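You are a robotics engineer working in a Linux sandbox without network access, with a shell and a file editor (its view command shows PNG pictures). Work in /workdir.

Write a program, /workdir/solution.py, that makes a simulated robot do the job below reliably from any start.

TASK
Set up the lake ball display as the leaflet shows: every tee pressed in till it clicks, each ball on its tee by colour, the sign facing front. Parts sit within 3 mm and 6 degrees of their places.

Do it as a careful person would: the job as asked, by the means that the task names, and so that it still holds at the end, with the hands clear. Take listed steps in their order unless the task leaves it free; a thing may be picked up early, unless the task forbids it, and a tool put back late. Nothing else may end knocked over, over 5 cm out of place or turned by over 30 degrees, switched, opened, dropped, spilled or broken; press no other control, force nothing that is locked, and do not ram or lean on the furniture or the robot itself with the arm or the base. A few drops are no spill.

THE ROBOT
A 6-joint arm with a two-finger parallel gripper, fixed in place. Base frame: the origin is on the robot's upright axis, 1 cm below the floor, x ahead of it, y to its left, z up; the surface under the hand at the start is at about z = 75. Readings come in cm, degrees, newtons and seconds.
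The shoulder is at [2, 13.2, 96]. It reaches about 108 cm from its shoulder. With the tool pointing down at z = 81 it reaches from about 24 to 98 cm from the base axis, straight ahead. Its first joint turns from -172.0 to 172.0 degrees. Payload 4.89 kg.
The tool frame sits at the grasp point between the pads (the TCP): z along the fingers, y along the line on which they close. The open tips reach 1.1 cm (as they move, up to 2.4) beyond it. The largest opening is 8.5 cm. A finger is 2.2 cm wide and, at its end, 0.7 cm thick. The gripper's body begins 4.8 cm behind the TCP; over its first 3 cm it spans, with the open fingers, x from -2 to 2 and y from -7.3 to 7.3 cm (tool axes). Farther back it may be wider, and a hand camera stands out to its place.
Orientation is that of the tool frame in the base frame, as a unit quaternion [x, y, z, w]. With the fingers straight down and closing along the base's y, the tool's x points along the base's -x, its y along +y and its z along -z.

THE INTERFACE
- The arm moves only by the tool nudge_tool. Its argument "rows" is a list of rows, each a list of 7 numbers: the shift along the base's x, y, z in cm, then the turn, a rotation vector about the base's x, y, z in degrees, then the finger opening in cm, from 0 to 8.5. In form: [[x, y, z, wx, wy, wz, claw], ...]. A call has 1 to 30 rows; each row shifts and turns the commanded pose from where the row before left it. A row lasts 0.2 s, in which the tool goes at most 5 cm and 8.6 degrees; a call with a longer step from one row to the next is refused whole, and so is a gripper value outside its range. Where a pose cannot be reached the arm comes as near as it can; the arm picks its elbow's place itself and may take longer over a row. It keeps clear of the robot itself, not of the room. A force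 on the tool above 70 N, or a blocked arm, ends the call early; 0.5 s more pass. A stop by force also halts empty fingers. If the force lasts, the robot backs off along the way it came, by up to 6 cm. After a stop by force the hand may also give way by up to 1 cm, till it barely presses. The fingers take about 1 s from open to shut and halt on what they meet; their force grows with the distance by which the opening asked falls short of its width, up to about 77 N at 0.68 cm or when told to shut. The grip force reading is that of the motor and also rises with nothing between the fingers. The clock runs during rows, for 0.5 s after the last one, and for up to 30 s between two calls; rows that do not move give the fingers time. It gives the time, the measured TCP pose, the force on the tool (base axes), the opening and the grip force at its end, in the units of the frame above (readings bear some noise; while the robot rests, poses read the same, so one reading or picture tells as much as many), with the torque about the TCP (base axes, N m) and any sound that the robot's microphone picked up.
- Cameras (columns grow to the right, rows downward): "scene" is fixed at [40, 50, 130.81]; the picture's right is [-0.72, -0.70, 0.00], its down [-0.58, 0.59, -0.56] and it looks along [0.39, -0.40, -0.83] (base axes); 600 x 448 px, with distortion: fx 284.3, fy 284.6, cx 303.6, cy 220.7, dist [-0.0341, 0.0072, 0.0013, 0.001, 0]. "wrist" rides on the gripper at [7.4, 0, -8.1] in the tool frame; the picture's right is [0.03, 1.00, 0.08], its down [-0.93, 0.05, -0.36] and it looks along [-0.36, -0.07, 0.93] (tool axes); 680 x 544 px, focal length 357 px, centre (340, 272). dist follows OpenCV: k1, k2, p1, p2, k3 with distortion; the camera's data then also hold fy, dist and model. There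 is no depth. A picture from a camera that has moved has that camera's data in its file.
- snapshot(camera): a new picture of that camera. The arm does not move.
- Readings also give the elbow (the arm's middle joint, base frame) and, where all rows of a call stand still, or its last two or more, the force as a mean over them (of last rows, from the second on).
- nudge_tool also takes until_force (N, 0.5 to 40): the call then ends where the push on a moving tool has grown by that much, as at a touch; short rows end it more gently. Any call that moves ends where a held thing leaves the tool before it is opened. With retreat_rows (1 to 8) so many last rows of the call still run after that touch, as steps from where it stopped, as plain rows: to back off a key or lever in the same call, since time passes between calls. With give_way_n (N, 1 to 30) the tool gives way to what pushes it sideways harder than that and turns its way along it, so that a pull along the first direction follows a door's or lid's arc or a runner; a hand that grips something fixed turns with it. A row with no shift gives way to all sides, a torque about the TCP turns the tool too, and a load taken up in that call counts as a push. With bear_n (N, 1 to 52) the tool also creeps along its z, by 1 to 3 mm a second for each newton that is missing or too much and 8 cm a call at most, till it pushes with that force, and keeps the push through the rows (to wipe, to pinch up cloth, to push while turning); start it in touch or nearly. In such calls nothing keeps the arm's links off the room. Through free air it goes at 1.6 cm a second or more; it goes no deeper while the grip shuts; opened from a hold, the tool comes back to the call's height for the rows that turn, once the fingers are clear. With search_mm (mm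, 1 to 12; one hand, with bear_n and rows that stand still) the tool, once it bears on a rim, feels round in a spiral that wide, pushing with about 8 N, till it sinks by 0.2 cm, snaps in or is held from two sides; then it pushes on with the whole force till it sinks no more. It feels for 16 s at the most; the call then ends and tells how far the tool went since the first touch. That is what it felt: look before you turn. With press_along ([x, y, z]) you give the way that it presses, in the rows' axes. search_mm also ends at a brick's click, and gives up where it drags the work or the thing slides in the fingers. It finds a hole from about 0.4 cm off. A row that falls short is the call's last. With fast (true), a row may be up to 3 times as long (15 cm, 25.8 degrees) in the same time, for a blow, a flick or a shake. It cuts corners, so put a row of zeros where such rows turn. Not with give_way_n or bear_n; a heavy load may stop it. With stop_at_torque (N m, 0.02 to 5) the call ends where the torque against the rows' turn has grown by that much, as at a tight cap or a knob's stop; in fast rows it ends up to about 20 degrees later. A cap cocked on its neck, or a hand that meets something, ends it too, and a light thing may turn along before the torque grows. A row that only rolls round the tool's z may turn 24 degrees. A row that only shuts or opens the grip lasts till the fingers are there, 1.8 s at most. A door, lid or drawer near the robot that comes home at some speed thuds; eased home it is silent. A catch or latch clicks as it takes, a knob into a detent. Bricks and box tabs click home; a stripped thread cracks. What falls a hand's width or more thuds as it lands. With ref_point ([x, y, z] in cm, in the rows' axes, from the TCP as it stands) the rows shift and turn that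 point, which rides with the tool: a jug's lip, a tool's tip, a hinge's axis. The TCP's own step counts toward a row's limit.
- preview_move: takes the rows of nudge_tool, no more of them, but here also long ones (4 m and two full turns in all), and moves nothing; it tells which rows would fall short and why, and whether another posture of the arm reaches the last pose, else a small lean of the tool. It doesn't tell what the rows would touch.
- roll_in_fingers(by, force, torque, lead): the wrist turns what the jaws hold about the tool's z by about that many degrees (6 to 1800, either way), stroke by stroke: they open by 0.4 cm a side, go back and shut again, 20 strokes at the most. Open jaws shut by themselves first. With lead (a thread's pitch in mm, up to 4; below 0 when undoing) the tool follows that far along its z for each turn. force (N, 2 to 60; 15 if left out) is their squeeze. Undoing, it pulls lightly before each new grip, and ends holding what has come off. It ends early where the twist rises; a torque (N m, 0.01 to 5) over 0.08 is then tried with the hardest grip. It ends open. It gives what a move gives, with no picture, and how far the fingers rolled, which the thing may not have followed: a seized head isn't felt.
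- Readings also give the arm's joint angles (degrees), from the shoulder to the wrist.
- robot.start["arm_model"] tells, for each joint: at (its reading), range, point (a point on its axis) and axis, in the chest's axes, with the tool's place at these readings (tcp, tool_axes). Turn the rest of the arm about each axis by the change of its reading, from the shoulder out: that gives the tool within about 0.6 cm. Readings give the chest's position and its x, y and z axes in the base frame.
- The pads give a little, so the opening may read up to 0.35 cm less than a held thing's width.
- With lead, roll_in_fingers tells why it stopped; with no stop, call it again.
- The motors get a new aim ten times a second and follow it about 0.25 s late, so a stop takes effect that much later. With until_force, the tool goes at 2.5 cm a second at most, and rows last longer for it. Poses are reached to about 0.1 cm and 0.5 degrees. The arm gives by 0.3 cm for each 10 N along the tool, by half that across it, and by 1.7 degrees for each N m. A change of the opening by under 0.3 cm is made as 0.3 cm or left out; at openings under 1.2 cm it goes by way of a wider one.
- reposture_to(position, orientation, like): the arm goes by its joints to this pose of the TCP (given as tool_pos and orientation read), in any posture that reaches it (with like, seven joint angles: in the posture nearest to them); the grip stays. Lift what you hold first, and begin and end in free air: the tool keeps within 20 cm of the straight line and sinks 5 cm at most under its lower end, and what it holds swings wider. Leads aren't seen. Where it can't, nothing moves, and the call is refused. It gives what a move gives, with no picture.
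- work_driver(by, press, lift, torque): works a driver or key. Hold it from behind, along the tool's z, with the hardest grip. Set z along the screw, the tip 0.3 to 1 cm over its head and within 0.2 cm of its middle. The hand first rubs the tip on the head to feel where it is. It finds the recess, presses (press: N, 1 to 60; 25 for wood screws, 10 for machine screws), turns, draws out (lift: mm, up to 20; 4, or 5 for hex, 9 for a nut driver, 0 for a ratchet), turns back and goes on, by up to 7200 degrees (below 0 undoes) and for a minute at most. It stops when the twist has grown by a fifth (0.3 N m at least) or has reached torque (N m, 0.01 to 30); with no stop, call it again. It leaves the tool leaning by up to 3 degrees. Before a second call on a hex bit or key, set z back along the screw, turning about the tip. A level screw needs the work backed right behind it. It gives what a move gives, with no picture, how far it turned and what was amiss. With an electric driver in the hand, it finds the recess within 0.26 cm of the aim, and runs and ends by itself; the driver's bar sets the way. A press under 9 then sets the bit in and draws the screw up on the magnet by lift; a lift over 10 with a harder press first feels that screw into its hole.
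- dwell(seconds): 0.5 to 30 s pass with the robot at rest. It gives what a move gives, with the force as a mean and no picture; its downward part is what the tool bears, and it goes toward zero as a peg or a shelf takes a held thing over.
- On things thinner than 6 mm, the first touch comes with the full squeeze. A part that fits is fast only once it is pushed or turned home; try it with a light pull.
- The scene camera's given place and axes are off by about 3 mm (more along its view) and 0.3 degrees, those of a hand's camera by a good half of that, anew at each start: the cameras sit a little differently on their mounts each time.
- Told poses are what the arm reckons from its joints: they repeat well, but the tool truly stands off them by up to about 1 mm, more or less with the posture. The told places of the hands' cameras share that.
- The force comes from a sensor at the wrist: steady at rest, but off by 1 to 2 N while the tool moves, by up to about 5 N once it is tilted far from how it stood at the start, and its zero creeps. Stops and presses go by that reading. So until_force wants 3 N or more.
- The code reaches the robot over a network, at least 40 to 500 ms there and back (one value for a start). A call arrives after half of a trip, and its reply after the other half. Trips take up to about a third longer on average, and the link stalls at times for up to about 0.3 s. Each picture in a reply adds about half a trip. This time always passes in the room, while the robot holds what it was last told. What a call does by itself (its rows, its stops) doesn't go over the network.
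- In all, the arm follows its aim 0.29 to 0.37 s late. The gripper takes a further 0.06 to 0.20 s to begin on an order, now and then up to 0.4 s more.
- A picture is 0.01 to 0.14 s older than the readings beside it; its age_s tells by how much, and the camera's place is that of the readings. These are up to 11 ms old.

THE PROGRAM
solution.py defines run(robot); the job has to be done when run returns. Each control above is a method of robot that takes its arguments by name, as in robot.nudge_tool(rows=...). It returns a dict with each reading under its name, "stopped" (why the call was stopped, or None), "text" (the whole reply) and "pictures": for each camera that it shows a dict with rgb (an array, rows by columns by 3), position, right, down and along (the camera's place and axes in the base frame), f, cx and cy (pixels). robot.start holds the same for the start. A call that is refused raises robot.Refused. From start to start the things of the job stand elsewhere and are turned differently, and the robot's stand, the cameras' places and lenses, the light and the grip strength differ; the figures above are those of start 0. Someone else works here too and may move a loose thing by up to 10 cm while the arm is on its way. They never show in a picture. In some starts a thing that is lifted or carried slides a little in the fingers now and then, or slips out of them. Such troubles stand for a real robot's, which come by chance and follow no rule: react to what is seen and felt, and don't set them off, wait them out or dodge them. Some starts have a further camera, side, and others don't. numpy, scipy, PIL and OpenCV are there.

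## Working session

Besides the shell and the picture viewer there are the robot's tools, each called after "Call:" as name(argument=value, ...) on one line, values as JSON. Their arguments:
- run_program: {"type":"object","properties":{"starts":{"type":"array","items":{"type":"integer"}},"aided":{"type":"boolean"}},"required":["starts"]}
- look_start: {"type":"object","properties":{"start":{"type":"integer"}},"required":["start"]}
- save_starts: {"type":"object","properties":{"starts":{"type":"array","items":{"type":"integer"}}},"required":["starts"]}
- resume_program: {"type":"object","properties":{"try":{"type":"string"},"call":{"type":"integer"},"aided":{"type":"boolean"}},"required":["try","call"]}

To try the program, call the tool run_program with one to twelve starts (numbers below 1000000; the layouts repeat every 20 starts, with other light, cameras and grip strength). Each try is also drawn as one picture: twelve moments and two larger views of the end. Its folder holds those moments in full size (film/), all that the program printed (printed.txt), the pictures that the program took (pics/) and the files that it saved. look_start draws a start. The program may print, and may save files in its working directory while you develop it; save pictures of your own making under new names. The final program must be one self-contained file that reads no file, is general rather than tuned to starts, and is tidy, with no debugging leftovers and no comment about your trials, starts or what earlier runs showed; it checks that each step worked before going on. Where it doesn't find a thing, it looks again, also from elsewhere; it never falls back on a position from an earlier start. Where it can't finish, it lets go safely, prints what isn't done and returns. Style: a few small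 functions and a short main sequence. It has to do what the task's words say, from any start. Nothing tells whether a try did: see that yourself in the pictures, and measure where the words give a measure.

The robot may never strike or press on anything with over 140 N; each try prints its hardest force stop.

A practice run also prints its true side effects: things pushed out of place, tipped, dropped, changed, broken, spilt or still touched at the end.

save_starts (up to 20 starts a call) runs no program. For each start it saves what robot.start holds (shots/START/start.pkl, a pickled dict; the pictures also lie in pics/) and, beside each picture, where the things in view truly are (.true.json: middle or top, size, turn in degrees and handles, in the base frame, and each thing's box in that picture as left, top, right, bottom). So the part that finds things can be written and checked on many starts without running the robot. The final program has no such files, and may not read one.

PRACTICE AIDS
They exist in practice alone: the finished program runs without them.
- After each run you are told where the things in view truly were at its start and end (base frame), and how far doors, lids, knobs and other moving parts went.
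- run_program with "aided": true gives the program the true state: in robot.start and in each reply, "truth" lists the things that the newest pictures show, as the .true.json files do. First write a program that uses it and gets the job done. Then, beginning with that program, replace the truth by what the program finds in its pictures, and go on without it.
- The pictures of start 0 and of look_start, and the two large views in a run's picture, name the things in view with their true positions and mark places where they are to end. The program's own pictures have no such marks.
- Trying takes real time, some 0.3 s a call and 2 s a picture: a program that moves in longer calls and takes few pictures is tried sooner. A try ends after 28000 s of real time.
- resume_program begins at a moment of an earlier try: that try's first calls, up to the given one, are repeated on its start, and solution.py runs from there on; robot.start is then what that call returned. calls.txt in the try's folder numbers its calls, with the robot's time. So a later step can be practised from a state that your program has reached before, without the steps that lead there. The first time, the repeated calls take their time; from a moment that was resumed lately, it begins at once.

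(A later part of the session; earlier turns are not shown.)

```bash
cd /workdir && cat src/1_geometry.py src/3_arm.py
```

```text
"""Sets up the lake ball display in the leaflet's order: steps, tees, posts, sign, balls.

Parts are found in pictures of the wrist camera and measured by matching their outlines.
Grips and paths are chosen with a model of the arm. Lengths are in cm, angles in degrees,
and a pose is a 4 x 4 matrix.
"""
from contextlib import suppress
from copy import deepcopy
from itertools import cycle, product

import cv2
import numpy as np
from numpy.linalg import inv, norm
from scipy.spatial.transform import Rotation

X, Y, Z = np.eye(3)

# The kit at full size; its true scale is measured on the base. A part's frame lies in the
# middle of its box, and the display's front is at -y.
SIZES = {
    "base": (26, 21, 2.3),
    "long step": (17, 5.2, 2.2),
    "tall step": (9, 5.2, 4.4),
    "tee": (1.3, 1.3, 4.1),
    "post": (1.6, 1.6, 15.5),
    "sign": (21, 0.6, 5.6),
    "ball": (4.27, 4.27, 4.27),
}
BUSHES = {
    "tall step": [(0, 0)],
    "long step": [(-4, 0), (4, 0)],
    "base": [(-8, -7.5), (0, -7.5), (8, -7.5)],
}
DOWEL_HOLES = {"tall step": [(-3, 0), (3, 0)], "long step": [(-6.8, 0), (6.8, 0)], "base": []}
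STEP_ROWS = {"long step": -1.8, "tall step": 4.0}
SOCKETS = [(-8.5, 8.6), (8.5, 8.6)]
BUSH_RADIUS, DOWEL_HOLE_RADIUS, SOCKET_WIDTH = 0.75, 0.43, 1.66
# How far each part slides into or onto what holds it.
ENGAGEMENT = {"long step": 1.6, "tall step": 1.6, "tee": 1.5, "post": 1.6, "sign": 2.5, "ball": 0.06}
# Height and radius along a tee, from its point to the rim of its cup.
TEE_PROFILE = np.array([(-2.05, 0.08), (-1.55, 0.24), (-0.56, 0.24), (-0.55, 0.6), (-0.25, 0.6),
                        (-0.24, 0.4), (0.95, 0.4), (1.65, 0.65), (2.05, 0.65)])

# The leaflet's card, and on it the middle and size of the plan "from above".
LEAFLET_SIZE, LEAFLET_SLOPE = (42, 29.7, 0.6), 62
PLAN_MIDDLE, PLAN_SIZE = (12.65, -10.4), (8.5, 6.87)


class Setback(Exception):
    """A step did not go as planned."""


def unit(vectors):
    return vectors / np.maximum(norm(vectors, axis=-1, keepdims=True), 1e-9)


def wrap(angle, low=-180):
    return (angle - low) % 360 + low


def shift(x, y, z):
    pose = np.eye(4)
    pose[:3, 3] = x, y, z
    return pose


def turn(vector):
    """The pose, or poses, turned by a rotation vector."""
    vector = np.asarray(vector, float)
    pose = np.tile(np.eye(4), vector.shape[:-1] + (1, 1))
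    pose[..., :3, :3] = Rotation.from_rotvec(vector, degrees=True).as_matrix()
    return pose


def twist(change):
    return shift(*change[:3]) @ turn(change[3:6])


def zoom(scale):
    return np.diag([scale, scale, scale, 1.0])


def frame(origin, z_axis, x_hint):
    """The pose with this z axis whose x axis is nearest to the hint."""
    z_axis = unit(z_axis)
    y_axis = unit(np.cross(z_axis, x_hint))
    pose = shift(*origin)
    pose[:3, :3] = np.column_stack([np.cross(y_axis, z_axis), y_axis, z_axis])
    return pose


def apply(pose, points):
    return np.asarray(points) @ np.swapaxes(pose[..., :3, :3], -1, -2) + pose[..., None, :3, 3]


def turn_between(start, end):
    return Rotation.from_matrix(end[:3, :3] @ start[:3, :3].T).as_rotvec(degrees=True)


def heading(angle):
    return np.array([np.cos(np.radians(angle)), np.sin(np.radians(angle)), 0])


def bearing(vector):
    return np.degrees(np.arctan2(vector[1], vector[0]))


def lattice(xs, ys, zs):
    return np.array(list(product(xs, ys, zs)), float)


class Thing:
    """A box in the room, with corners that may be rounded."""

    def __init__(self, kind, pose, scale=1.0, size=None, colour=None):
        self.kind, self.pose, self.scale, self.colour = kind, pose, scale, colour
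        self.size = np.array(SIZES[kind] if size is None else size, float)
        self.close_views = []

    @property
    def middle(self):
        return self.pose[:3, 3]

    @property
    def half(self):
        return self.size * self.scale / 2

    @property
    def grip_width(self):
        return 2 * self.half[2 if self.kind == "sign" else 1]

    def posed(self, pose):
        return Thing(self.kind, pose, self.scale, self.size, self.colour)

    def moved(self, change):
        return self.posed(change @ self.pose)

    def points(self, full_size_points):
        return apply(self.pose @ zoom(self.scale), full_size_points)

    def corners(self):
        return self.points(lattice(*[(-side / 2, side / 2) for side in self.size]))

    def distance(self, points):
        rounding = self.half[0] * {"ball": 1, "tee": 0.7}.get(self.kind, 0)
        over = np.abs((points - self.middle) @ self.pose[:3, :3]) - self.half + rounding
        return norm(np.maximum(over, 0), axis=-1) + np.minimum(over.max(-1), 0) - rounding

    def spheres(self):
        """Rows of x, y, z and radius that fill the thing."""
        radius = self.half[0] if self.kind == "ball" else min(self.half.min(), 1.0)
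        middles = lattice(*[np.linspace(-side, side, int(np.ceil(1.6 * side)) + 1)
                            for side in self.half - radius])
        return np.column_stack([apply(self.pose, middles), np.full(len(middles), radius)])


def seats(kind):
    """Where the middles of the parts of a kind belong, in the frame of the full-size base."""
    deck = SIZES["base"][2] / 2
    if kind in STEP_ROWS:
        return np.array([(0, STEP_ROWS[kind], deck + SIZES[kind][2] / 2)])
    if kind == "tee":
        rims = [(seats(holder)[0] if holder in STEP_ROWS else np.zeros(3)) + (x, y, SIZES[holder][2] / 2)
                for holder in BUSHES for x, y in BUSHES[holder]]
    elif kind == "post":
        rims = [(x, y, deck) for x, y in SOCKETS]
    elif kind == "sign":
        rims = [seats("post").mean(0) + Z * SIZES["post"][2] / 2]
    else:
        rims = seats("tee") + Z * SIZES["tee"][2] / 2
    return np.array(rims) + Z * (SIZES[kind][2] / 2 - ENGAGEMENT[kind])


# ---------------------------------------------------------------- the arm
# A posture is the TCP's x, y and z, the pitch of the wrist and the angles of the last two joints.

SHOULDER = np.array([6, 0, 96])
UPPER_ARM, FOREARM, SIDE_OFFSET, WRIST_LINK, HAND_LENGTH = 42.5, 39.2, 13.4, 10, 24.2
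JOINT_RANGES = np.array([(-100, 120), (-15, 100), (19, 155), (-60, 262), (-144, 144), (-168, 168)])
LINK_RADII = np.array([7, 7, 7, 7, 5.5, 5, 5, 5, 5.5, 6.5, 6.5])
FINGERS_DOWN = turn(Y * 180)
WIDE_OPEN, HOVER, STIFFNESS = 8.5, 5, 28


def solve_arm(postures):
    """For each posture: the tool's pose, the joint angles and points along the arm's links."""
    target, (pitch, bend, roll) = postures[:, :3] - SHOULDER, postures[:, 3:].T
    link = turn(np.outer(pitch, Y))
    hand = link @ turn(np.outer(90 - bend, X)) @ turn(np.outer(-roll, Z)) @ FINGERS_DOWN
    side = SIDE_OFFSET + HAND_LENGTH * hand[:, 1, 2]
    ahead = np.sqrt(np.maximum(norm(target[:, :2], axis=1) ** 2 - side ** 2, 0))
    swing = bearing(target.T) - bearing((ahead, side))
    wrist = np.column_stack([ahead, side, target[:, 2]]) - HAND_LENGTH * hand[:, :3, 2]
    end = (wrist - WRIST_LINK * link[:, :3, 0]) * (1, 0, 1)
    fold = np.arccos(np.clip((norm(end, axis=1) ** 2 - UPPER_ARM ** 2 - FOREARM ** 2) / (2 * UPPER_ARM * FOREARM), -1, 1))
    fold[np.minimum(ahead, wrist[:, 0]) < 18] = 0
    lift = np.arctan2(end[:, 0], end[:, 2]) - np.arctan2(FOREARM * np.sin(fold), UPPER_ARM + FOREARM * np.cos(fold))
    elbow = UPPER_ARM * (np.outer(np.sin(lift), X) + np.outer(np.cos(lift), Z))
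    points = [*np.linspace(0.4 * elbow, elbow, 3) + SIDE_OFFSET * Y, *np.linspace(elbow, end, 6), end + SIDE_OFFSET * Y, wrist]
    turret = shift(*SHOULDER) @ turn(np.outer(swing, Z))
    tools = turret @ hand
    tools[:, :3, 3] = postures[:, :3]
    joints = np.column_stack([swing, np.degrees(lift), np.degrees(fold), np.degrees(lift + fold) - pitch, bend, roll])
    return tools, joints, apply(turret, np.stack(points, axis=1))


def postures_for(tools):
    """The postures that reach the tool poses: first all with the wrist plain, then with it flipped."""
    wrist = tools[:, :3, 3] - HAND_LENGTH * tools[:, :3, 2] - SHOULDER
    swing = bearing(wrist.T) - np.degrees(np.arcsin(np.minimum(SIDE_OFFSET / norm(wrist[:, :2], axis=1), 1)))
    hand = turn(np.outer(-swing, Z)) @ tools @ FINGERS_DOWN
    pitch, roll = bearing((hand[:, 2, 2], hand[:, 0, 2])), -bearing((hand[:, 1, 1], hand[:, 1, 0]))
    bend = np.degrees(np.arccos(np.clip(-hand[:, 1, 2], -1, 1)))
    return np.vstack([np.column_stack([tools[:, :3, 3], pitch, bend, roll]),
                      np.column_stack([tools[:, :3, 3], wrap(pitch + 180), -bend, wrap(roll + 180)])])


def hand_spheres(gap, mount):
    """Rows of x, y, z and radius that fill the hand and its camera, in the tool frame."""
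    inner, tip = gap / 2, finger_tip(gap)
    knuckle, driver = np.array([inner + 2.55, tip - 5.1]), np.array([5.55 + 0.2 * inner, -6.4 - 0.55 * inner])
    finger = [(x, inner + y, tip, 0) for x in (-1.1, 1.1) for y in (0, 0.75)]
    finger += [(x, inner + 0.4, tip - back, 0.4) for x in (-0.7, 0, 0.7) for back in (0.4, 1.3, 2.6)]
    finger += [(0, inner + 0.65, tip - back, 0.75) for back in (1.6, 2.6, 3.6)]
    finger += [(x, inner + 0.75, tip - 4.45, 0.9) for x in (-1.2, 0, 1.2)]
    finger += [(x, *point, 0.9) for x in (-0.7, 0.7) for point in np.linspace(knuckle, driver, 4)]
    finger += [(0, 2, -6.5, 2.5), (-5, 1, -9, 2.3), (-5, 1, -12, 2.3)]
    body = [(0, 0, z, 5) for z in (-11, -15, -19)]
    camera = apply(mount, lattice((-1.1, 1.1), (-1.1, 1.1, 3), [-1.3]))
    return np.vstack([finger, np.array(finger) * (1, -1, 1, 1), body, np.column_stack([camera, np.full(6, 1.9)])])


def clearances(postures, body, obstacles):
    """For each posture, the room left to each obstacle, to the arm itself and to the joints' ends."""
    tools, joints, links = solve_arm(postures)
    middles = apply(tools, body[:, :3])
    points, radii = np.concatenate([middles, links], axis=1), np.append(body[:, 3], LINK_RADII)
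    room = [(thing.distance(points) - radii).min(1) for thing in obstacles]
    own = norm(middles[:, :, None] - links[:, None, :-2], axis=-1) - body[:, 3:] - LINK_RADII[:-2]
    slack = np.minimum(joints - JOINT_RANGES[:, 0], JOINT_RANGES[:, 1] - joints)
    return np.column_stack([*room, own.min((1, 2)), slack / 2])


def awkwardness(postures, body, obstacles):
    """Grows where a posture is cramped or stretched, or its wrist flipped or singular; infinite if impossible."""
    room, joints = clearances(postures, body, obstacles), solve_arm(postures)[1]
    fold, bend, roll = joints[:, [2, 4, 5]].T
    cost = (2 * np.exp(-room.clip(0) / 0.6).sum(1) + 2 * ramp(fold, 45, 19) + 4 * (bend < 0)
            + 4 * ramp(abs(abs(bend) - 90), 45, 80) + ramp(abs(roll), 150, 168))
    return np.where((room.min(1) > 0.08) & (abs(bend) > 12), cost, np.inf)


def raised(pose, height):
    return shift(0, 0, height) @ pose


def backed_off(tool):
    return tool @ shift(0, 0, -5)


def working_costs(tools, body, obstacles):
    """The awkwardness of coming down to tool poses and of backing off from them, by posture."""
    costs = np.zeros(2 * len(tools))
    for poses in (tools, raised(tools, HOVER), backed_off(tools)):
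        if (possible := costs < np.inf).any():
            costs[possible] = np.maximum(costs[possible], awkwardness(postures_for(poses)[possible], body, obstacles))
    return costs


def wrist_work(start, postures):
    return np.abs(postures - start)[:, 3:] @ (0.006, 0.006, 0.003)


def fill_path(corners):
    """Postures through the corners, at most a row apart."""
    path = [corners[:1]]
    for start, end in zip(corners, corners[1:]):
        tools = solve_arm(np.linspace(start, end, 9))[0]
        turning = 8 * max(norm(turn_between(*pair)) for pair in zip(tools, tools[1:]))
        count = np.ceil(max(norm((end - start)[:3]) / 4, turning / 7, np.abs(end - start)[3:].max() / 8) - 1e-6)
        path.append(np.linspace(start, end, int(count) + 1)[1:])
    return np.vstack(path)


def detours(start, goal):
    """Corners of paths up, across and down: plain ones first, then ones that turn the wrist in stages."""
    def over(posture, height, pull):
        outward = (posture[:3] - SHOULDER)[:2]
        return np.array([*(posture[:2] + pull * (58 * unit(outward) - outward)), height, *posture[3:]])

    plain, staged = [], []
    for pull, rise in product((0, 0.5, 1), (0, 2, 5, 9, 15, 22, 30)):
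        height = max(start[2], goal[2]) + rise
        first, last = over(start, height, pull), over(goal, height, pull)
        for middle in ([], [np.append(first[:3], last[3:])], [np.append(last[:3], first[3:])]):
            plain.append([start, first, *middle, last, goal])
        for early in product((False, True), repeat=3):
            middle = np.append(over((first + last) / 2, height, 1)[:3], np.where(early, goal[3:], start[3:]))
            staged.append([start, first, middle, last, goal])
    return plain, staged


def route(start, goal, body, obstacles):
    """A short and roomy path between two postures."""
    least = np.minimum(clearances(np.array([start, goal]), body, obstacles).min(0) - 0.1, 0.8)
    best, best_cost = None, np.inf
    for group in detours(start, goal):
        for path in sorted((fill_path(np.array(corners)) for corners in group), key=len):
            if len(path) < best_cost:
                room = clearances(np.vstack([path, (path[1:] + path[:-1]) / 2]), body, obstacles)
                cost = len(path) + ((3 - room.min(1)).clip(0) ** 2).sum()
                if (room > least).all() and cost < best_cost:
                    best, best_cost = path, cost
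        if best is not None:
            return best
    keep_route(start, goal, body, obstacles)  #dev
    raise Setback("there is no free path")


class Arm:
    """Moves the robot, and keeps track of the part in its hand (with its pose in the tool frame)."""

    def __init__(self, robot):
        self.robot, self.reading = robot, robot.start
        self.claw, self.held, self.taken_at, self.clicked = WIDE_OPEN, None, None, False
        self.mount = inv(self.tool) @ camera_pose(robot.start["pictures"]["wrist"])
        self.mount_error = np.eye(4)

    @property
    def tool(self):
        attitude = Rotation.from_quat(self.reading["orientation"]).as_rotvec(degrees=True)
        return shift(*self.reading["tool_pos"]) @ turn(attitude)

    @property
    def gap(self):
        return float(np.clip(self.reading["finger_gap"], 0, WIDE_OPEN))

    @property
    def posture(self):
        _, lift, _, fold, wrist, bend, roll = self.reading["joint angles"]
        return np.array([*self.reading["tool_pos"], lift + fold - wrist, bend, roll])

    def body(self):
        if self.held:
            return np.vstack([hand_spheres(self.gap, self.mount), self.held.spheres()])
        return hand_spheres(self.gap, self.mount)

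    def view(self):
        picture = self.robot.snapshot(camera="wrist")["pictures"]["wrist"]
        view = View(picture, self.mount_error, self.tool, self.gap)
        if self.held:
            view.cover(self.held.moved(self.tool).corners())
        keep_view(self, view, picture)  #dev
        return view

    def follow(self, tools, **options):
        """Passes through the tool poses, a row for each. Tells whether nothing stopped it."""
        aim, rows = self.tool, []
        for tool in tools:
            step = np.append((tool - aim)[:3, 3], turn_between(aim, tool)).round(2)
            aim = shift(*aim[:3, 3]) @ twist(step) @ shift(*-aim[:3, 3]) @ aim
            rows.append([*step.tolist(), round(float(self.claw), 2)])
        for first in range(0, len(rows), 30):
            try:
                self.reading = self.robot.nudge_tool(rows=rows[first:first + 30], **options)
            except self.robot.Refused as refusal:
                raise Setback(f"a move was refused: {refusal}") from refusal
            self.clicked |= any(sound in self.reading["text"].partition("heard:")[2] for sound in ("snap", "click"))
            if self.held and self.gap < self.held.grip_width - 0.45:
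                self.held = None
                raise Setback("it slipped out of the fingers")
            if "out of reach" in self.reading["text"]:
                raise Setback("the arm fell short")
            if self.reading["stopped"]:
                return False
        return True

    def move(self, goal, step=3.0, **options):
        """Goes straight to a tool pose. Tells whether nothing stopped it."""
        start = self.tool
        way, turning = (goal - start)[:3, 3], turn_between(start, goal)
        shares = np.linspace(0, 1, int(max(norm(way) / step, norm(turning) / 5)) + 2)[1:]
        tools = turn(np.outer(shares, turning)) @ start
        tools[:, :3, 3] = start[:3, 3] + np.outer(shares, way)
        return self.follow(tools, **options)

    def travel(self, goal, obstacles):
        """Goes to a posture by a free path."""
        for _ in range(3):
            path = route(self.posture, goal, self.body(), obstacles)
            if not self.follow(solve_arm(path)[0][1:]):
                raise Setback("the arm was stopped on its way")
            if (np.abs(self.posture - goal) < (0.5, 0.5, 0.5, 4, 4, 4)).all():
                return
            note("travel missed", self.posture - goal)  #dev
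        raise Setback("the arm did not get there")

    def reach_any(self, tools, obstacles, penalties, margin=1.0):
        """Travels to the handiest of some tool poses and gives its index."""
        postures = postures_for(tools)
        costs = (awkwardness(postures, self.body() + (0, 0, 0, margin), obstacles)
                 + wrist_work(self.posture, postures) + np.tile(penalties, 2))
        if costs.min() == np.inf:
            raise Setback("the place is out of reach")
        self.travel(postures[costs.argmin()], obstacles)
        return costs.argmin() % len(tools)

    def set_claw(self, opening):
        self.claw = np.clip(opening, 0, WIDE_OPEN)
        self.follow([self.tool] * 2)
```

```bash
cd /workdir && cat src/2_vision.py
```

```text
# ---------------------------------------------------------------- pictures

def finger_tip(gap):
    """How far the finger tips reach beyond the TCP at an opening."""
    return np.sqrt(5.75 ** 2 - (gap / 2 - 0.57) ** 2) - 3.3


def camera_pose(picture):
    return frame(picture["position"], np.array(picture["along"]), picture["right"])


class View:
    """A picture of the wrist camera, with the pixels that the fingers leave free."""

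    def __init__(self, picture, mount_error, tool, gap):
        self.focal = np.array([picture["f"], picture.get("fy", picture["f"])])
        self.centre = np.array([picture["cx"], picture["cy"]]) - 0.5
        rgb = np.asarray(picture["rgb"], np.float32)
        if "dist" in picture:
            lens = np.diag([*self.focal, 1.0])
            lens[:2, 2] = self.centre
            rgb = cv2.undistort(rgb, lens, np.array(picture["dist"], float))
        self.rgb = cv2.GaussianBlur(rgb, (0, 0), 0.7)
        self.pose = camera_pose(picture) @ mount_error
        self.tool = tool
        self.free = np.ones(rgb.shape[:2], np.float32)
        inner, tip = gap / 2, finger_tip(gap)
        pad = lattice((-1.15, 1.15), (inner, inner + 1.3), (tip + 0.1, tip - 4))
        links = np.vstack([lattice((-2, 2), (inner, inner + 3.4), [tip - 3.7]),
                           lattice((-2, 2), (inner / 2, 7.5), [-5.5])])
        for block, side in product((pad, links), (-1, 1)):
            self.cover(apply(tool, block * (1, side, 1)))

    @property
    def eye(self):
        return self.pose[:3, 3]

    def pixels(self, local):
        return local[..., :2] / np.maximum(local[..., 2:], 0.3) * self.focal + self.centre

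    def project(self, points):
        return self.pixels((points - self.eye) @ self.pose[:3, :3])

    def rays(self, pixels):
        flat = (np.asarray(pixels) - self.centre) / self.focal
        return unit(flat @ self.pose[:3, :2].T + self.pose[:3, 2])

    def cast(self, pixels, height):
        rays = self.rays(pixels)
        return self.eye + rays * (height - self.eye[2]) / np.minimum(rays[..., 2:], -1e-3)

    def cover(self, corners):
        """Leaves out the pixels in which a body with these corners lies."""
        hull = cv2.convexHull(self.project(corners).round().astype(np.int32))
        cv2.fillConvexPoly(self.free, hull, 0)

    def sees(self, points):
        return sample(self.free, self.project(points)) > 0.99

    def colours(self, points):
        return sample(self.rgb, self.project(points))


def sample(image, pixels):
    grid = np.asarray(pixels, np.float32)
    values = cv2.remap(image, grid if grid.ndim == 3 else grid.reshape(1, -1, 2), None, cv2.INTER_LINEAR)
    return values.reshape(grid.shape[:-1] + image.shape[2:])


def ramp(value, low, high):
    return np.clip((value - low) / (high - low), 0, 1)


def likeness(rgb, colour, table=(200, 195, 165)):
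    """How well pixels fit a colour, from 0 to 1. Pale and dark ones are told against the table's."""
    red, green, blue = np.moveaxis(np.log(rgb + 8), -1, 0)
    table_red, table_green, table_blue = np.log(np.array(table, np.float32) + 8)
    cool = blue - red - (table_blue - table_red)
    felt = ramp(green - red, 0.2, 0.4) * ramp(green - blue, 0.1, 0.25) * ramp(green - table_green, -1.3, -1)
    if colour == "green":
        return felt
    if colour == "pink":
        return ramp(red - green, 0.16, 0.36) * ramp(blue - green, -0.13, 0.1)
    if colour == "wood":
        return ramp(cool, -0.2, -0.4) * ramp(red - green, 0.08, 0.16)
    if colour == "white":
        return ramp(cool, 0, 0.15) * ramp(blue - table_blue, -0.2, 0.1) * ramp(abs(red - green), 0.3, 0.2)
    return ramp(cool, 0.03, 0.2) * (1 - felt)


def table_colour(view, height):
    points = lattice(np.arange(32, 90, 1.0), np.arange(-45, 65, 1.0), [height])
    rgb = view.colours(points)
    plain = view.sees(points) & (rgb.min(1) > 0.55 * rgb.max(1)) & (rgb.max(1) > 70)
    return np.median(rgb[plain], axis=0) if plain.sum() > 30 else np.percentile(view.rgb, 70, axis=(0, 1))


def blob_middles(mask, least_area):
    _, _, stats, middles = cv2.connectedComponentsWithStats(mask.astype(np.uint8))
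    return middles[1:][stats[1:, cv2.CC_STAT_AREA] >= least_area]


# ---------------------------------------------------------------- outlines

def straight_edge(start, end, outward):
    """Rows of a point on an edge, the edge's direction there and the way out of the part."""
    count = int(np.clip(2.5 * norm(end - start), 7, 36))
    return np.array([(point, unit(end - start), outward)
                     for point in np.linspace(start, end, count + 2)[1:-1]])


def square_edge(middle, first, second, sense=1):
    return np.vstack([straight_edge(middle + out - along, middle + out + along, sense * unit(out))
                      for out, along in ((first, second), (-first, second), (second, first), (-second, first))])


def round_edge(middle, radius, axis=Z, sense=1, count=16):
    spokes = np.array([heading(angle) for angle in np.arange(count) * 360 / count])
    spokes = spokes @ frame(middle, axis, np.eye(3)[np.abs(axis).argmin()])[:3, :3].T
    return np.stack([middle + radius * spokes, np.cross(axis, spokes), sense * spokes], axis=1)


def felt_outline(kind, half):
    top = half[2]
    edges = [square_edge(Z * top, X * half[0], Y * half[1])]
    edges += [round_edge((x, y, top), BUSH_RADIUS, sense=-1) for x, y in BUSHES[kind]]
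    edges += [round_edge((x, y, top), DOWEL_HOLE_RADIUS, sense=-1) for x, y in DOWEL_HOLES[kind]]
    if kind == "base":
        edges += [square_edge(np.array([x, y, top]), X * SOCKET_WIDTH / 2, Y * SOCKET_WIDTH / 2, -1)
                  for x, y in SOCKETS]
    return np.vstack(edges)


def box_outline(half, eye):
    """The edges between a face that the eye sees and one that it does not."""
    arms, edges = np.diag(half), []
    for (i, j, k), first, second in product(((0, 1, 2), (1, 2, 0), (2, 0, 1)), (-1, 1), (-1, 1)):
        if (first * eye[i] > half[i]) != (second * eye[j] > half[j]):
            middle = first * arms[i] + second * arms[j]
            edges.append(straight_edge(middle - arms[k], middle + arms[k], unit(middle)))
    return np.vstack(edges)


def post_outline(half, eye):
    """The long face that is turned most to the eye."""
    facing, across = (X, Y) if abs(eye[0]) > abs(eye[1]) else (Y, X)
    return square_edge(facing * np.sign(eye @ facing) * half[0], across * half[0], Z * half[2])


def tee_outline(eye, with_pin):
    """The points of a stack of rings that no other ring hides."""
    heights = np.arange(-205 if with_pin else -55, 206, 10) / 100
    radii = np.interp(heights, *TEE_PROFILE.T)
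    toward = unit(eye)
    side = unit(np.cross(Z, toward + 1e-6 * X))
    up, depth = np.cross(toward, side), np.cross(Z, side) * np.copysign(1, toward[2])
    squash = max(abs(toward[2]), 0.3)
    rings, angles = np.array(list(product(range(len(heights)), range(0, 360, 15)))).T
    across, along = np.cos(np.radians(angles)), np.sin(np.radians(angles))
    u, v = radii[rings] * across, heights[rings] * up[2] + radii[rings] * along * squash
    shown = (np.hypot(u[:, None], (v[:, None] - heights * up[2]) / squash) > radii - 0.004).all(1)
    points = np.outer(heights[rings], Z) + np.outer(u, side) + np.outer(radii[rings] * along, depth)
    outward = unit(np.outer(across, side) + np.outer(along / squash, up))
    return np.stack([points, np.cross(toward, outward), outward], axis=1)[shown]


def outline(thing, eye, held):
    """The edges by which a thing is measured, for an eye given in its full-size frame."""
    half = thing.size / 2
    if thing.kind in BUSHES:
        return felt_outline(thing.kind, half)
    if thing.kind == "tee":
        return tee_outline(eye, with_pin=held or thing.pose[2, 2] < 0.7)
    if thing.kind == "ball":
        share = (half[0] / norm(eye)) ** 2
        return round_edge(eye * share, half[0] * np.sqrt(1 - share), unit(eye), count=60)
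    if thing.kind == "post":
        return post_outline(half, eye)
    if thing.kind == "leaflet":
        return square_edge(np.array([*PLAN_MIDDLE, 0]), X * PLAN_SIZE[0] / 2, Y * PLAN_SIZE[1] / 2)
    return box_outline(half, eye)


# The mix of red, green and blue that falls off at a thing's edge; for the others any change counts.
EDGE_MIX = {"base": (-1, 1, 0), "long step": (-1, 1, 0), "tall step": (-1, 1, 0), "tee": (0.5, -1, 0.5),
            "sign": (-0.9, 0, 0.55), "leaflet": (-0.6, 0, 0)}
EDGE_STEP, FAINTEST_EDGE = 0.25, 6


def edge_profiles(thing, view, local, span, held):
    """The outline's visible points, their pixels and normals, and the contrast along each normal."""
    points, directions, outward = np.moveaxis(outline(thing, inv(local)[:3, 3], held), 1, 0)
    pixels = view.pixels(apply(local, points))
    normals = unit(view.pixels(apply(local, points + 0.01 * directions)) - pixels)[:, ::-1] * (1, -1)
    away = view.pixels(apply(local, points + 0.01 * outward)) - pixels
    normals *= np.sign((away * normals).sum(1, keepdims=True))
    offsets = np.arange(-span - 1, span + 1.01, EDGE_STEP)
    lines = pixels[:, None] + normals[:, None] * offsets[:, None]
    rgb = sample(view.rgb, lines)
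    free = sample(np.ones_like(view.free) if held else view.free, lines) > 0.99
    lag = round(2 / EDGE_STEP)
    change, free = rgb[:, :-lag] - rgb[:, lag:], free[:, :-lag] & free[:, lag:]
    contrast = change @ EDGE_MIX[thing.kind] if thing.kind in EDGE_MIX else 0.6 * norm(change, axis=2)
    seen = free[:, free.shape[1] // 2]
    return points[seen], pixels[seen], normals[seen], (contrast * free)[seen]


def common_offsets(normals, contrast, span):
    """How far along each normal the best shift of the whole outline leads."""
    steps = np.arange(-span, span + 0.1, 1.0)
    shifts = lattice(steps, steps, [0])[:, :2]
    shifts = shifts[norm(shifts, axis=1) <= span]
    offsets = shifts @ normals.T
    votes = np.sqrt(contrast.clip(0, 50))[np.arange(len(normals)), ((offsets + span) / EDGE_STEP).round().astype(int)]
    return offsets[(votes.mean(1) * (1 - 0.1 * norm(shifts, axis=1) / span)).argmax()]


def find_edges(thing, view, local, window, reach, held):
    """Outline points with the pixel and normal of the edge found for each, and how many were in view."""
    span = window + min(round(reach * view.focal[0] / norm(local[:3, 3])), 40)
    points, pixels, normals, contrast = edge_profiles(thing, view, local, span, held)
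    if not len(points):
        return points, pixels, normals, 0
    offsets = np.arange(contrast.shape[1]) * EDGE_STEP - span
    expected = common_offsets(normals, contrast, span) if reach else np.zeros(len(points))
    apart = np.abs(offsets - expected[:, None])
    peaks = offsets[(contrast * (apart <= window) * (1 - 0.2 * (apart / window) ** 2)).argmax(1)]
    near = contrast * (np.abs(offsets - peaks[:, None]) <= 1.5)
    crest = (near - 0.75 * near.max(1, keepdims=True)).clip(0)
    found = (near.max(1) > FAINTEST_EDGE) & (np.abs(peaks - expected) < window - 0.1)
    places = (crest @ offsets)[found] / crest.sum(1)[found]
    return points[found], pixels[found] + normals[found] * places[:, None], normals[found], len(points)


def match_outline(thing, views, placement, spread, reach, held=False):
    """Finds the change, of about the given spread, for which placement(change, view) lays the
    thing's outline on the edges in the views. Also gives the share of the outline that fits."""
    spread = np.append(spread, 0.3)  # the last unknown is how far blur moves every edge outward
    scaled, identity = np.zeros(len(spread)), np.eye(len(spread))

    def misses(guess):
        change = guess * spread
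        return change[-1] + np.concatenate([
            ((view.pixels(apply(placement(change, view), points)) - pixels) * normals).sum(1)
            for view, (points, pixels, normals, _) in zip(views, edges)])

    for window, search in ((5, reach), (5, 0), (4, 0), (3, 0), (3, 0)):
        edges = [find_edges(thing, view, placement(scaled * spread, view), window, search, held) for view in views]
        for tolerance in (8, 3, 1.5) if search else (1.5, 0.7):
            miss = misses(scaled)
            slopes = np.column_stack([(misses(scaled + 0.01 * step) - miss) / 0.01 for step in identity])
            weighted = slopes.T / (1 + (miss / tolerance) ** 2) ** 2
            scaled -= np.linalg.solve(weighted @ slopes + identity, weighted @ miss + scaled)
    in_view = sum(edge[3] for edge in edges)
    return (scaled * spread)[:-1], (np.abs(misses(scaled)) < 1.2).sum() / max(in_view, 25)


def measure(thing, views, spread, reach, axes=None, held=False):
    """The pose that fits the views best, and how well. The spread is along and about the axes."""
    axes = shift(*thing.middle) if axes is None else axes
    inner = inv(axes) @ thing.pose
    change, quality = match_outline(
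        thing, views, lambda change, view: inv(view.pose) @ axes @ twist(change) @ inner @ zoom(thing.scale),
        spread, reach, held)
    found = thing.posed(axes @ twist(change) @ inner)
    if thing.colour and colour_of(found, views) != thing.colour:
        quality = 0
    return found.pose, quality


def calibrate(base, views):
    """Corrects the base's pose and scale, and gives the error of the camera's mount."""
    def placement(change, view):
        return inv(view.pose @ twist(change[7:13])) @ base.pose @ twist(change) @ zoom(base.scale + change[6])

    change, quality = match_outline(base, views, placement, [1, 1, 1, 0, 0, 3, 0.04] + [0.25] * 6, 1.5)
    if quality < 0.6:
        raise Setback("the base does not show clearly")
    base.pose, base.scale = base.pose @ twist(change), base.scale + change[6]
    return twist(change[7:13])


# ---------------------------------------------------------------- finding things

CELL, MAP_CELLS, MAP_MIDDLE = 0.25, 600, np.array([58, 10])


def map_points(cells, height):
    flat = (np.asarray(cells) - MAP_CELLS / 2) * CELL + MAP_MIDDLE
    return np.concatenate([flat, np.full(flat.shape[:-1] + (1,), height)], axis=-1)


def colour_map(views, colour, height):
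    """A map of the work area that tells where the views show a colour at this height."""
    points = map_points(np.dstack(np.meshgrid(np.arange(MAP_CELLS), np.arange(MAP_CELLS))), height)
    total, weights = 0, 0.01
    for view in views:
        pixels = view.project(points)
        weight = (sample(view.free, pixels) > 0.99) * unit(points - view.eye)[..., 2] ** 4
        total = total + weight * sample(likeness(view.rgb, colour, table_colour(view, height)), pixels)
        weights = weights + weight
    return (total / weights).astype(np.float32)


def patch_scores(chart, length, width):
    """How well a patch that lies along the map's rows is filled and stands out at each cell."""
    def mean(x, y, size_x, size_y):
        blurred = cv2.blur(chart, (int(size_x / CELL) | 1, int(size_y / CELL) | 1))
        return np.roll(blurred, (round(y / CELL), round(x / CELL)), axis=(0, 1))

    inside = np.min([mean(third * length / 3, 0, length / 3 - 0.2, width - 0.4) for third in (-1, 0, 1)], axis=0)
    around = [mean(0, side * (width / 2 + 0.9), length, 0.6) for side in (-1, 1)]
    around += [mean(side * (length / 2 + 0.9), 0, 0.6, width) for side in (-1, 1)]
    return inside - (np.mean(around, axis=0) + np.max(around, axis=0)) / 2


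def find_patches(views, colour, height, length, width):
    """Poses of the patches of a colour and size, best first, with x along their length."""
    chart = colour_map(views, colour, height)
    best, angles = np.zeros_like(chart), np.zeros_like(chart)
    for angle in range(0, 180, 3) if length > width else [0]:
        spin = cv2.getRotationMatrix2D((MAP_CELLS / 2, MAP_CELLS / 2), angle, 1)
        scores = patch_scores(cv2.warpAffine(chart, spin, chart.shape), length, width)
        scores = cv2.warpAffine(cv2.blur(scores, (3, 3)), cv2.invertAffineTransform(spin), chart.shape)
        angles[scores > best] = angle
        best = np.maximum(best, scores)
    poses = []
    while best.max() > 0.25 and len(poses) < 10:
        row, column = np.unravel_index(best.argmax(), best.shape)
        poses.append(shift(*map_points((column, row), height)) @ turn(Z * angles[row, column]))
        taken = ((float(column), float(row)), ((length + 2) / CELL, (width + 2) / CELL), float(angles[row, column]))
        cv2.fillConvexPoly(best, cv2.boxPoints(taken).astype(np.int32), 0)
    return poses


def clearest(views, point, count=3):
    """The views that look most steeply down on a point."""
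    return sorted((view for view in views if view.sees(point)), key=lambda view: unit(point - view.eye)[2])[:count]


def mean_likeness(views, points, colour):
    values = np.concatenate([likeness(view.colours(points), colour)[view.sees(points)] for view in views])
    return values.sum() / max(len(values), 1)


def find_base(views, table):
    scale = 0.96
    length, width, thickness = np.array(SIZES["base"]) * scale
    for pose in find_patches(views, "green", table + thickness, length, width):
        near, matches = clearest(views, pose[:3, 3], 4), []
        for way in (0, 180) if len(near) > 1 else ():
            base = Thing("base", pose @ shift(0, 0, -thickness / 2) @ turn(Z * way), scale)
            for _ in range(2):
                change, quality = match_outline(
                    base, near, lambda change, view: inv(view.pose) @ base.pose @ twist(change) @ zoom(base.scale + change[6]),
                    (1, 1, 1, 0, 0, 4, 0.04), 1.5)
                base.pose, base.scale = base.pose @ twist(change), base.scale + change[6]
            holes = base.points([(x, y, base.size[2] / 2) for x, y in BUSHES["base"] + SOCKETS])
            matches.append((quality - mean_likeness(near, holes, "green"), base))
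        if matches and max(score for score, _ in matches) > 0.2:
            return max(matches, key=lambda match: match[0])[1]
    raise Setback("the base is not to be seen")


def plan_points(leaflet, points):
    """Where points of the display are drawn in the leaflet's plan."""
    drawn = np.asarray(points) * (1, 1, 0) * PLAN_SIZE[0] / SIZES["base"][0]
    return leaflet.points(drawn + (*PLAN_MIDDLE, 0))


def find_leaflet(views, table):
    """The leaflet, known by its plan: a green field with six balls, on white paper."""
    height = table + 0.3 + (LEAFLET_SIZE[1] / 2 + PLAN_MIDDLE[1]) * np.sin(np.radians(LEAFLET_SLOPE))
    field = square_edge(np.zeros(3), 11.5 * X, 9.9 * Y)[:, 0]
    paper = square_edge(np.zeros(3), 15 * X, 11.7 * Y)[:, 0]
    guesses = []
    for view in views:
        for pixel in blob_middles(likeness(view.rgb, "green") * view.free > 0.5, 400):
            for angle in range(-130, -49, 10):
                pose = shift(*view.cast(pixel, height)) @ turn(Z * angle) @ turn(X * LEAFLET_SLOPE)
                leaflet = Thing("leaflet", pose @ shift(-PLAN_MIDDLE[0], -PLAN_MIDDLE[1], 0), size=LEAFLET_SIZE)
                if view.sees(plan_points(leaflet, paper)).all():
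                    shares = [mean_likeness([view], plan_points(leaflet, points), "green")
                              for points in (field, paper, seats("ball"))]
                    guesses.append((shares[0] - shares[1] - shares[2], leaflet))
    for score, leaflet in sorted(guesses, key=lambda guess: -guess[0])[:6]:
        middle = plan_points(leaflet, [(0, 0, 0)])[0]
        leaflet.pose, quality = measure(leaflet, clearest(views, middle), (1, 1, 0.2, 0, 0, 8), 1, shift(*middle))
        if score > 0.3 and quality > 0.6:
            return leaflet
    raise Setback("the leaflet is not to be seen")


def ball_colour(rgb):
    red, green, blue = np.log(rgb[rgb[:, 0] >= 0.75 * rgb[:, 0].max()] + 8).T
    redness, yellowness = np.percentile([red - green, green - blue], 65, axis=1)
    return "orange" if redness > 0.23 else "yellow" if yellowness > 0.35 else "white"


def colour_of(ball, views):
    inside = ball.points(lattice(*[(-1, 0, 1)] * 3))
    return ball_colour(np.vstack([view.colours(inside) for view in views]))


def read_colours(leaflet, views):
    """The colour that the plan shows on each tee."""
    spot = lattice((-0.7, 0, 0.7), (-0.7, 0, 0.7), [0])
    spots = [plan_points(leaflet, seat + spot) for seat in seats("ball")]
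    whole = [view for view in views if view.sees(np.vstack(spots)).all()]
    if not whole:
        raise Setback("the leaflet's plan is hidden")
    view = min(whole, key=lambda view: norm(view.eye - spots[0][0]))
    return [ball_colour(view.colours(points)) for points in spots]


def find_parts(kind, views, level, scale):
    """The parts of a kind that the views show lying on a level."""
    size = np.array(SIZES[kind]) * scale
    colour, top, depth, length, width, attitude = {
        "long step": ("green", size[2], size[2] / 2, size[0], size[1], np.eye(4)),
        "tall step": ("green", size[2], size[2] / 2, size[0], size[1], np.eye(4)),
        "post": ("white", size[0], size[0] / 2, size[2], size[0], frame((0, 0, 0), X, Y)),
        "sign": ("slate", 3 * size[1], size[1] / 2, size[0], size[2], turn(X * -90)),
    }[kind]
    for pose in find_patches(views, colour, level + top, length, width):
        part = Thing(kind, pose @ shift(0, 0, -depth) @ attitude, scale)
        if near := clearest(views, part.middle, 2):
            part.pose, quality = measure(part, near, (1, 1, 0.3, 0, 0, 8), 1)
            if quality > 0.55:
                yield part


def round_middles(view, height, radius):
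    """The points at a height around which a view shows the outline of a ball."""
    slopes = np.array([cv2.Sobel(view.rgb, -1, *order) for order in ((1, 0), (0, 1))])
    rows, columns = np.nonzero(cv2.Canny(*slopes.astype(np.int16), 25, 50, L2gradient=True) * view.free)
    pixels, slopes = np.column_stack([columns, rows]), slopes[:, rows, columns]
    along = unit(slopes[::-1, np.arange(len(rows)), norm(slopes, axis=0).argmax(1)].T) * (1, -1)
    rims, across = view.cast(pixels, height), unit(np.cross(view.rays(pixels), view.rays(pixels + along)))
    middles = np.vstack([rims + radius * across, rims - radius * across])
    shares = (middles - view.eye) @ view.pose[:3, 2] / (2 * np.pi * radius * view.focal[0])
    votes = np.histogram2d(*view.project(middles).T[::-1], [np.arange(side + 1) - 0.5 for side in view.free.shape],
                           weights=shares * (unit(middles - view.eye)[:, 2] < -0.7))[0]
    return view.cast(blob_middles(cv2.boxFilter(votes, -1, (5, 5), normalize=False) > 0.3, 2), height)


def find_balls(views, table, scale):
    """The balls that two views show, best first."""
    radius, matches = SIZES["ball"][0] * scale / 2, []
    for point in np.vstack([round_middles(view, table + 1.5 * radius, radius) for view in views]):
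        ball, near = Thing("ball", shift(*point), scale), clearest(views, point)
        if len(near) > 1 and all(norm(other.middle - point) > 0.7 for _, other in matches):
            ball.pose, quality = measure(ball, near, (1, 1, 1.5, 0, 0, 0), 1.5)
            ball.colour = colour_of(ball, near)
            if quality > 0.65:
                matches.append((quality, ball))
    return [ball for _, ball in sorted(matches, key=lambda match: -match[0])]


def spot_tees(views, table, scale):
    """Rough places of tees, the clearly pink and steeply seen ones first."""
    spots = []
    for view in views:
        for point in view.cast(blob_middles(likeness(view.rgb, "pink") * view.free > 0.5, 25), table + 2.5):
            pinkness, slope = np.log(view.colours(point) + 8) @ (1, -2, 1), unit(point - view.eye)[2]
            if pinkness > 0.45 and slope < -0.8:
                spots.append((slope + (pinkness < 0.65), Thing("tee", shift(*point), scale)))
    return [tee for _, tee in sorted(spots, key=lambda spot: spot[0])]


def tee_likeness(tee, views):
    """How pink the views are along a tee, less how pink they are around it."""
    axis = tee.points(np.outer(np.linspace(-0.4, 1.9, 8), Z))
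    score = mean_likeness(views, axis, "pink")
    for view in views:
        points, _, outward = np.moveaxis(outline(tee, apply(inv(tee.pose), [view.eye])[0], False), 1, 0)
        inner, outer = (mean_likeness([view], tee.points(points + way * outward), "pink") for way in (-0.12, 0.2))
        score += (inner - outer) / len(views)
    return score / 2


def crossings(first, second, table):
    """The points near the table at which two views both show something pink."""
    rays = [view.rays(blob_middles(likeness(view.rgb, "pink") * view.free > 0.5, 60)) for view in (first, second)]
    for one, other in product(*rays):
        lengths = np.linalg.lstsq(np.column_stack([one, -other]), second.eye - first.eye, rcond=None)[0]
        ends = first.eye + lengths[0] * one, second.eye + lengths[1] * other
        if norm(ends[0] - ends[1]) < 0.5 and 0 < ends[0][2] - table < 10:
            yield np.mean(ends, axis=0)


def find_tees(views, table, scale):
    """The tees that close views from different sides show, standing or lying."""
    matches = []
    for point in (point for pair in zip(views, views[1:]) for point in crossings(*pair, table)):
        poses = [shift(*point) @ shift(0, 0, -0.8)]
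        poses += [frame(point, heading(angle), Z) @ shift(0, 0, -0.5) for angle in range(0, 360, 15)]
        tee = max((Thing("tee", pose, scale) for pose in poses), key=lambda guess: tee_likeness(guess, views))
        tee.pose, quality = measure(tee, views, (0.3, 0.3, 0.3, 8, 8, 0), 0.2, tee.pose)
        matches.append((min(quality, tee_likeness(tee, views)), tee))
    tees = []
    for score, tee in sorted(matches, key=lambda match: -match[0]):
        if score > 0.55 and all(norm(tee.middle - other.middle) > 1 for other in tees):
            tees.append(tee)
    return tees


def slot_contrast(post, views):
    """How much darker than the shaft the place of the post's slot looks."""
    contrasts = [0]
    for view, side in product(views, (-1, 1)):
        slot, shaft = (post.points(lattice([side * post.size[0] / 2], (-0.1, 0, 0.1), np.linspace(low, low + 1.2, 6)))
                       for low in (5.5, 3.6))
        if side * unit(view.eye - slot[0]) @ post.pose[:3, 0] > 0.3 and view.sees(np.vstack([slot, shaft])).all():
            contrasts.append(np.log(view.colours(shaft)[:, 2].mean() / view.colours(slot)[:, 2].mean()))
    return max(contrasts)


def title_contrast(sign, views):
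    """How much white lettering lies where the sign's title belongs."""
    title = sign.points(lattice(np.linspace(-7.3, 7.3, 120), [-sign.size[1] / 2], np.linspace(0.4, 1.6, 5)))
    seen = [view.colours(title)[view.sees(title), 2] for view in views]
    return max([0] + [np.abs(blue[5:] - blue[:-5]).mean() / 40 for blue in seen if len(blue) == len(title)])


def orient(part, views):
    """Turns a post's or the sign's pose the way round that the views show. Tells whether they do."""
    if part.kind == "post":
        contrast, turns = slot_contrast, [turn(Y * end) @ turn(Z * roll) for end in (0, 180) for roll in (0, 90)]
    else:
        contrast, turns = title_contrast, [np.eye(4), turn(Y * 180)]
    scores = np.array([contrast(Thing(part.kind, part.pose @ way, part.scale), views) for way in turns])
    part.pose = part.pose @ turns[scores.argmax()]
    second, best = np.sort(scores)[-2:]
    return best > 0.15 and best > 1.7 * second


def find_cash_box(views, table, leaflet):
    """Boxes around whatever is big and grey to the left of the leaflet."""
    return [Thing("cash box", pose @ shift(0, 0, -3), size=(21, 16, 10))
            for pose in find_patches(views, "slate", table + 8, 21, 16)
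            if (inv(leaflet.pose) @ pose)[0, 3] < -leaflet.half[0] and norm(pose[:3, 3] - SHOULDER) > 70]
```

```bash
cd /workdir && cat src/9_dev.py && cat dev.py && cat rep.py && cat ed.py && cat build.py && ls && ls tries 2>/dev/null | tail -20
```

```text
# ---------------------------------------------------------------- development only
import pickle, time, traceback
np.set_printoptions(suppress=True, precision=2, linewidth=220)
DEV = dict(calls=0, views={}, fits=[], truth=[], routes=[], benches=[])


def note(*words):
    print("[%d]" % DEV["calls"], *[round(float(w), 2) if isinstance(w, (float, np.floating)) else w for w in words], file=open("log.txt", "a"))


def keep_view(arm, view, picture):
    view.number = DEV["calls"]
    DEV["views"][view.number] = dict(picture={k: v for k, v in picture.items() if k != "rgb"}, error=arm.mount_error,
                                     tool=arm.tool, gap=arm.gap, held=arm.held and plain(arm.held), truth=DEV["truth"])


def plain(thing):
    return {k: v for k, v in vars(thing).items() if k != "close_views"} | dict(pose=thing.pose.copy())


def keep_route(start, goal, body, obstacles):
    DEV["routes"].append((DEV["calls"], start, goal, body, [plain(t) for t in obstacles]))


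def keep_bench(bench):
    DEV["benches"].append(dict(call=DEV["calls"], table=bench.table, base=plain(bench.base), leaflet=plain(bench.leaflet), fitted=list(bench.fitted),
                               fixtures=[plain(t) for t in bench.fixtures], loose=[plain(t) for t in bench.loose]))


_measure = measure


def measure(thing, views, spread, reach, axes=None, held=False):
    pose, quality = _measure(thing, views, spread, reach, axes, held)
    DEV["fits"].append(dict(call=DEV["calls"], thing=plain(thing), views=[getattr(v, "number", -1) for v in views], spread=spread, reach=reach,
                            axes=axes, held=held, pose=pose, quality=quality,
                            free=[cv2.imencode(".png", v.free.astype(np.uint8))[1] for v in views]))
    return pose, quality


class Logged:
    def __init__(self, robot):
        self.robot, self.start, self.Refused = robot, robot.start, robot.Refused
        self.log = open("moves.txt", "w")

    def snapshot(self, **options):
        DEV["calls"] += 1
        reply = self.robot.snapshot(**options)
        DEV["truth"] = reply.get("truth", [])
        return reply

    def nudge_tool(self, rows, **options):
        DEV["calls"] += 1
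        r = self.robot.nudge_tool(rows=rows, **options)
        known = ("time", "tool_pos", "orientation", "wrist_force", "moment", "finger_gap", "grasp_force", "joint angles", "elbow", "chest", "mean force", "joints allow")
        extra = [line for line in r["text"].splitlines() if not line.startswith(known)]
        print(DEV["calls"], "t", r["time"], "n", len(rows), np.sum(rows, 0)[:3], "claw", rows[-1][6], options or "", "->", r["tool_pos"], "F", r["wrist_force"],
              "M", r["moment"], "gap", r["finger_gap"], r["grasp_force"], *extra, file=self.log, flush=True)
        if any(w in r["text"].lower() for w in ("thud", "left the", "slip", "crack")) or "out of reach" in r["text"] or "stops so far" in r["text"] and r["stopped"] or r["stopped"] and "until_force" not in options:
            note("!!", *extra)
        return r


_run = run


def run(robot):
    began = time.process_time()
    try:
        _run(Logged(robot))
    except Exception:
        note("CRASH", traceback.format_exc())
    note("cpu", time.process_time() - began)
    pickle.dump(DEV, open("dev.pkl", "wb"))
import sys,glob,pickle,time,json
exec(''.join(open('/workdir/src/%s.py'%n).read() for n in ('1_geometry','2_vision','3_arm','4_job')))
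np.set_printoptions(suppress=True,precision=2,linewidth=200)
def note(*a): print(*a)
def keep_bench(b): pass
def keep_route(*a): pass
class Run:
    def __init__(s,name):
        s.dir=sorted(glob.glob('/workdir/runs/*'+name))[-1]; s.dev=pickle.load(open(s.dir+'/dev.pkl','rb')); s.numbers=list(s.dev['views']); s.fits=s.dev['fits']; s.files=sorted(glob.glob(s.dir+'/pics/*wrist.png'),key=lambda f:int(f.split('/')[-1].split('_')[0]))
    def picture(s,n): return dict(s.dev['views'][n]['picture'],rgb=cv2.imread(s.files[s.numbers.index(n)+1])[...,::-1])
    def view(s,n,error=None):
        d=s.dev['views'][n]; v=View(s.picture(n),d['error'] if error is None else error,d['tool'],d['gap']); v.number=n; v.truth=d['truth']; v.gap=d['gap']; v.held=d['held'] and thing(d['held']); return v
    def fit_views(s,f):
        vs=[s.view(n) for n in f['views']]
        for v,m in zip(vs,f['free']): v.free=cv2.imdecode(m,0).astype(np.float32)
        return vs
    @property
    def error(s): return s.dev['views'][s.numbers[-1]]['error']
    @property
    def mount(s):
        d=s.dev['views'][s.numbers[0]]; return inv(d['tool'])@camera_pose(d['picture'])
def thing(d): return Thing(d['kind'],d['pose'],d['scale'],d['size'],d['colour'])
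def draw(view,things,held=False,k=1,colour=(0,0,255),im=None):
    if im is None:
        im=np.ascontiguousarray((view.rgb*(0.75+0.25*view.free[...,None])).clip(0,255).astype(np.uint8)[...,::-1]); im=cv2.resize(im,None,fx=k,fy=k,interpolation=cv2.INTER_CUBIC)
    for t in things:
        P=t.points(outline(t,apply(inv(t.pose@zoom(t.scale)),[view.eye])[0],held)[:,0])
        if t.kind=='leaflet': P=np.vstack([P,t.points(square_edge(np.zeros(3),X*21,Y*14.85)[:,0]),plan_points(t,seats('ball'))])
        for u in view.project(P): cv2.circle(im,tuple(int(a) for a in ((u+.5)*k).clip(-9999,9999)),1,(255,0,0) if t.kind=='tee' else colour,-1)
    return im
def label(im,text): cv2.putText(im,text,(5,18),0,0.6,(0,0,255),2); return im
def sheet(ims,cols=3,out='v/a.png',k=1):
    ims=list(ims)
    while len(ims)%cols: ims.append(ims[0]*0)
    im=np.vstack([np.hstack(ims[i:i+cols]) for i in range(0,len(ims),cols)]); cv2.imwrite('/workdir/'+out,cv2.resize(im,None,fx=k,fy=k,interpolation=cv2.INTER_AREA))
if __name__=='__main__':
    r=Run(sys.argv[1]); ims=[]
    for n in map(int,sys.argv[2:]):
        n=r.numbers[n] if n<0 else max(m for m in r.numbers if m<=n)
        v=r.view(n,r.error); im=draw(v,[])
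        for f in r.fits:
            if n in f['views']: im=draw(v,[thing(f['thing']).posed(f['pose'])],f['held'],im=im)
        ims.append(label(im,str(n)))
    sheet(ims,min(3,len(ims)) if len(ims)!=4 else 2,k=1 if len(ims)<3 or len(ims)==4 else 0.75)
def load_bench(r,i=-1):
    d=r.dev['benches'][i]; b=Bench(); b.table=d['table']; b.base=thing(d['base']); b.leaflet=thing(d['leaflet']); b.fitted=d['fitted']; b.colours='orange yellow yellow white white white'.split()
    b.fixtures=[thing(t) for t in d['fixtures']]; b.loose=[thing(t) for t in d['loose']]; return b
class FakeArm:
    def __init__(s,r): s.mount=r.mount; s.posture=np.array([55,10,95,0,90,0.])
import sys,glob,re,pickle,numpy as np
np.set_printoptions(suppress=True,precision=2)
for d in sorted(sum((glob.glob('runs/%s*'%a) for a in sys.argv[1:]),[])):
    L=open(d+'/log.txt').read().splitlines(); out=[]; odd=[]; n=0; kind=''; F=[]
    for l in L:
        w=l.split()
        if len(w)<2: continue
        if w[1]=='grip': out.append([w[2][:2],0,''])
        elif w[1]=='touch': out[-1][1]+=1
        elif w[1]=='pressed': out[-1][2]+='/%d%s'%(float(w[-1][:-1]),'' if w[2]=='True' else '!')
        elif w[1]=='gap': F.append(float(w[-1]))
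        elif w[1] in('SETBACK','!!','CRASH','travel'): odd.append(l[:170])
        elif w[1]=='in' and float(w[-1])>.28 and float(w[3])>.55: odd.append(l+' '+out[-1][0])
        elif w[1]=='check' and (l.count('array')>2 or max(map(float,re.findall(r'\((\d\.\d+), array',l)))<.55): odd.append(re.sub(r'array|\s\s+','',l)[:170])
        elif w[1]=='relook' and .55<float(w[2])<.65: odd.append(l+' '+out[-1][0])
        elif w[1]=='examined' and w[3]=='0': odd.append(l)
        elif w[1]=='centre': out[-1][2]+='c'
    print(d[5:],'grip %d'%np.median(F or [0]),' '.join('%s%d%s'%tuple(o) for o in out).replace('ccc','C'),L[-1])
    last=None
    for l in odd[:14]: print('    ',l)
def edit(name,*pairs):
    p='/workdir/src/'+name+'.py'; s=open(p).read()
    for a,b in zip(pairs[::2],pairs[1::2]):
        assert s.count(a)==1,(s.count(a),a); s=s.replace(a,b)
    open(p,'w').write(s)
def between(name,a,b,new):
    """replace from the start of a up to (not including) b; b None = end of file"""
    p='/workdir/src/'+name+'.py'; s=open(p).read(); assert s.count(a)==1,(s.count(a),a); i=s.index(a); j=len(s) if b is None else s.index(b,i+1)
    open(p,'w').write(s[:i]+new+s[j:])
import sys,re
parts=[open('/workdir/src/%s.py'%n).read().rstrip('\n')+'\n' for n in ('1_geometry','2_vision','3_arm','4_job')]
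s='\n\n'.join(parts)
if 'final' in sys.argv: s=''.join(l for l in s.splitlines(True) if not l.rstrip().endswith('#dev'))
else: s+=open('/workdir/src/9_dev.py').read()
for a in sys.argv[1:]:
    if a.endswith('.py'): s+='\n'+open(a).read()
open('/workdir/solution.py','w').write(s); compile(s,'solution.py','exec'); print(len(s.splitlines()),'lines')
build.py
dev.py
e.py
ed.py
fix0.npy
gb.pkl
geo.py
items.py
kin0.py
lib0.py
meas.py
meas2.py
mont.py
pics
rep.py
runs
shots
solution.py
src
src_old
start0
t.py
th.py
tile.py
tv.py
v
x1.py
x2.py
```

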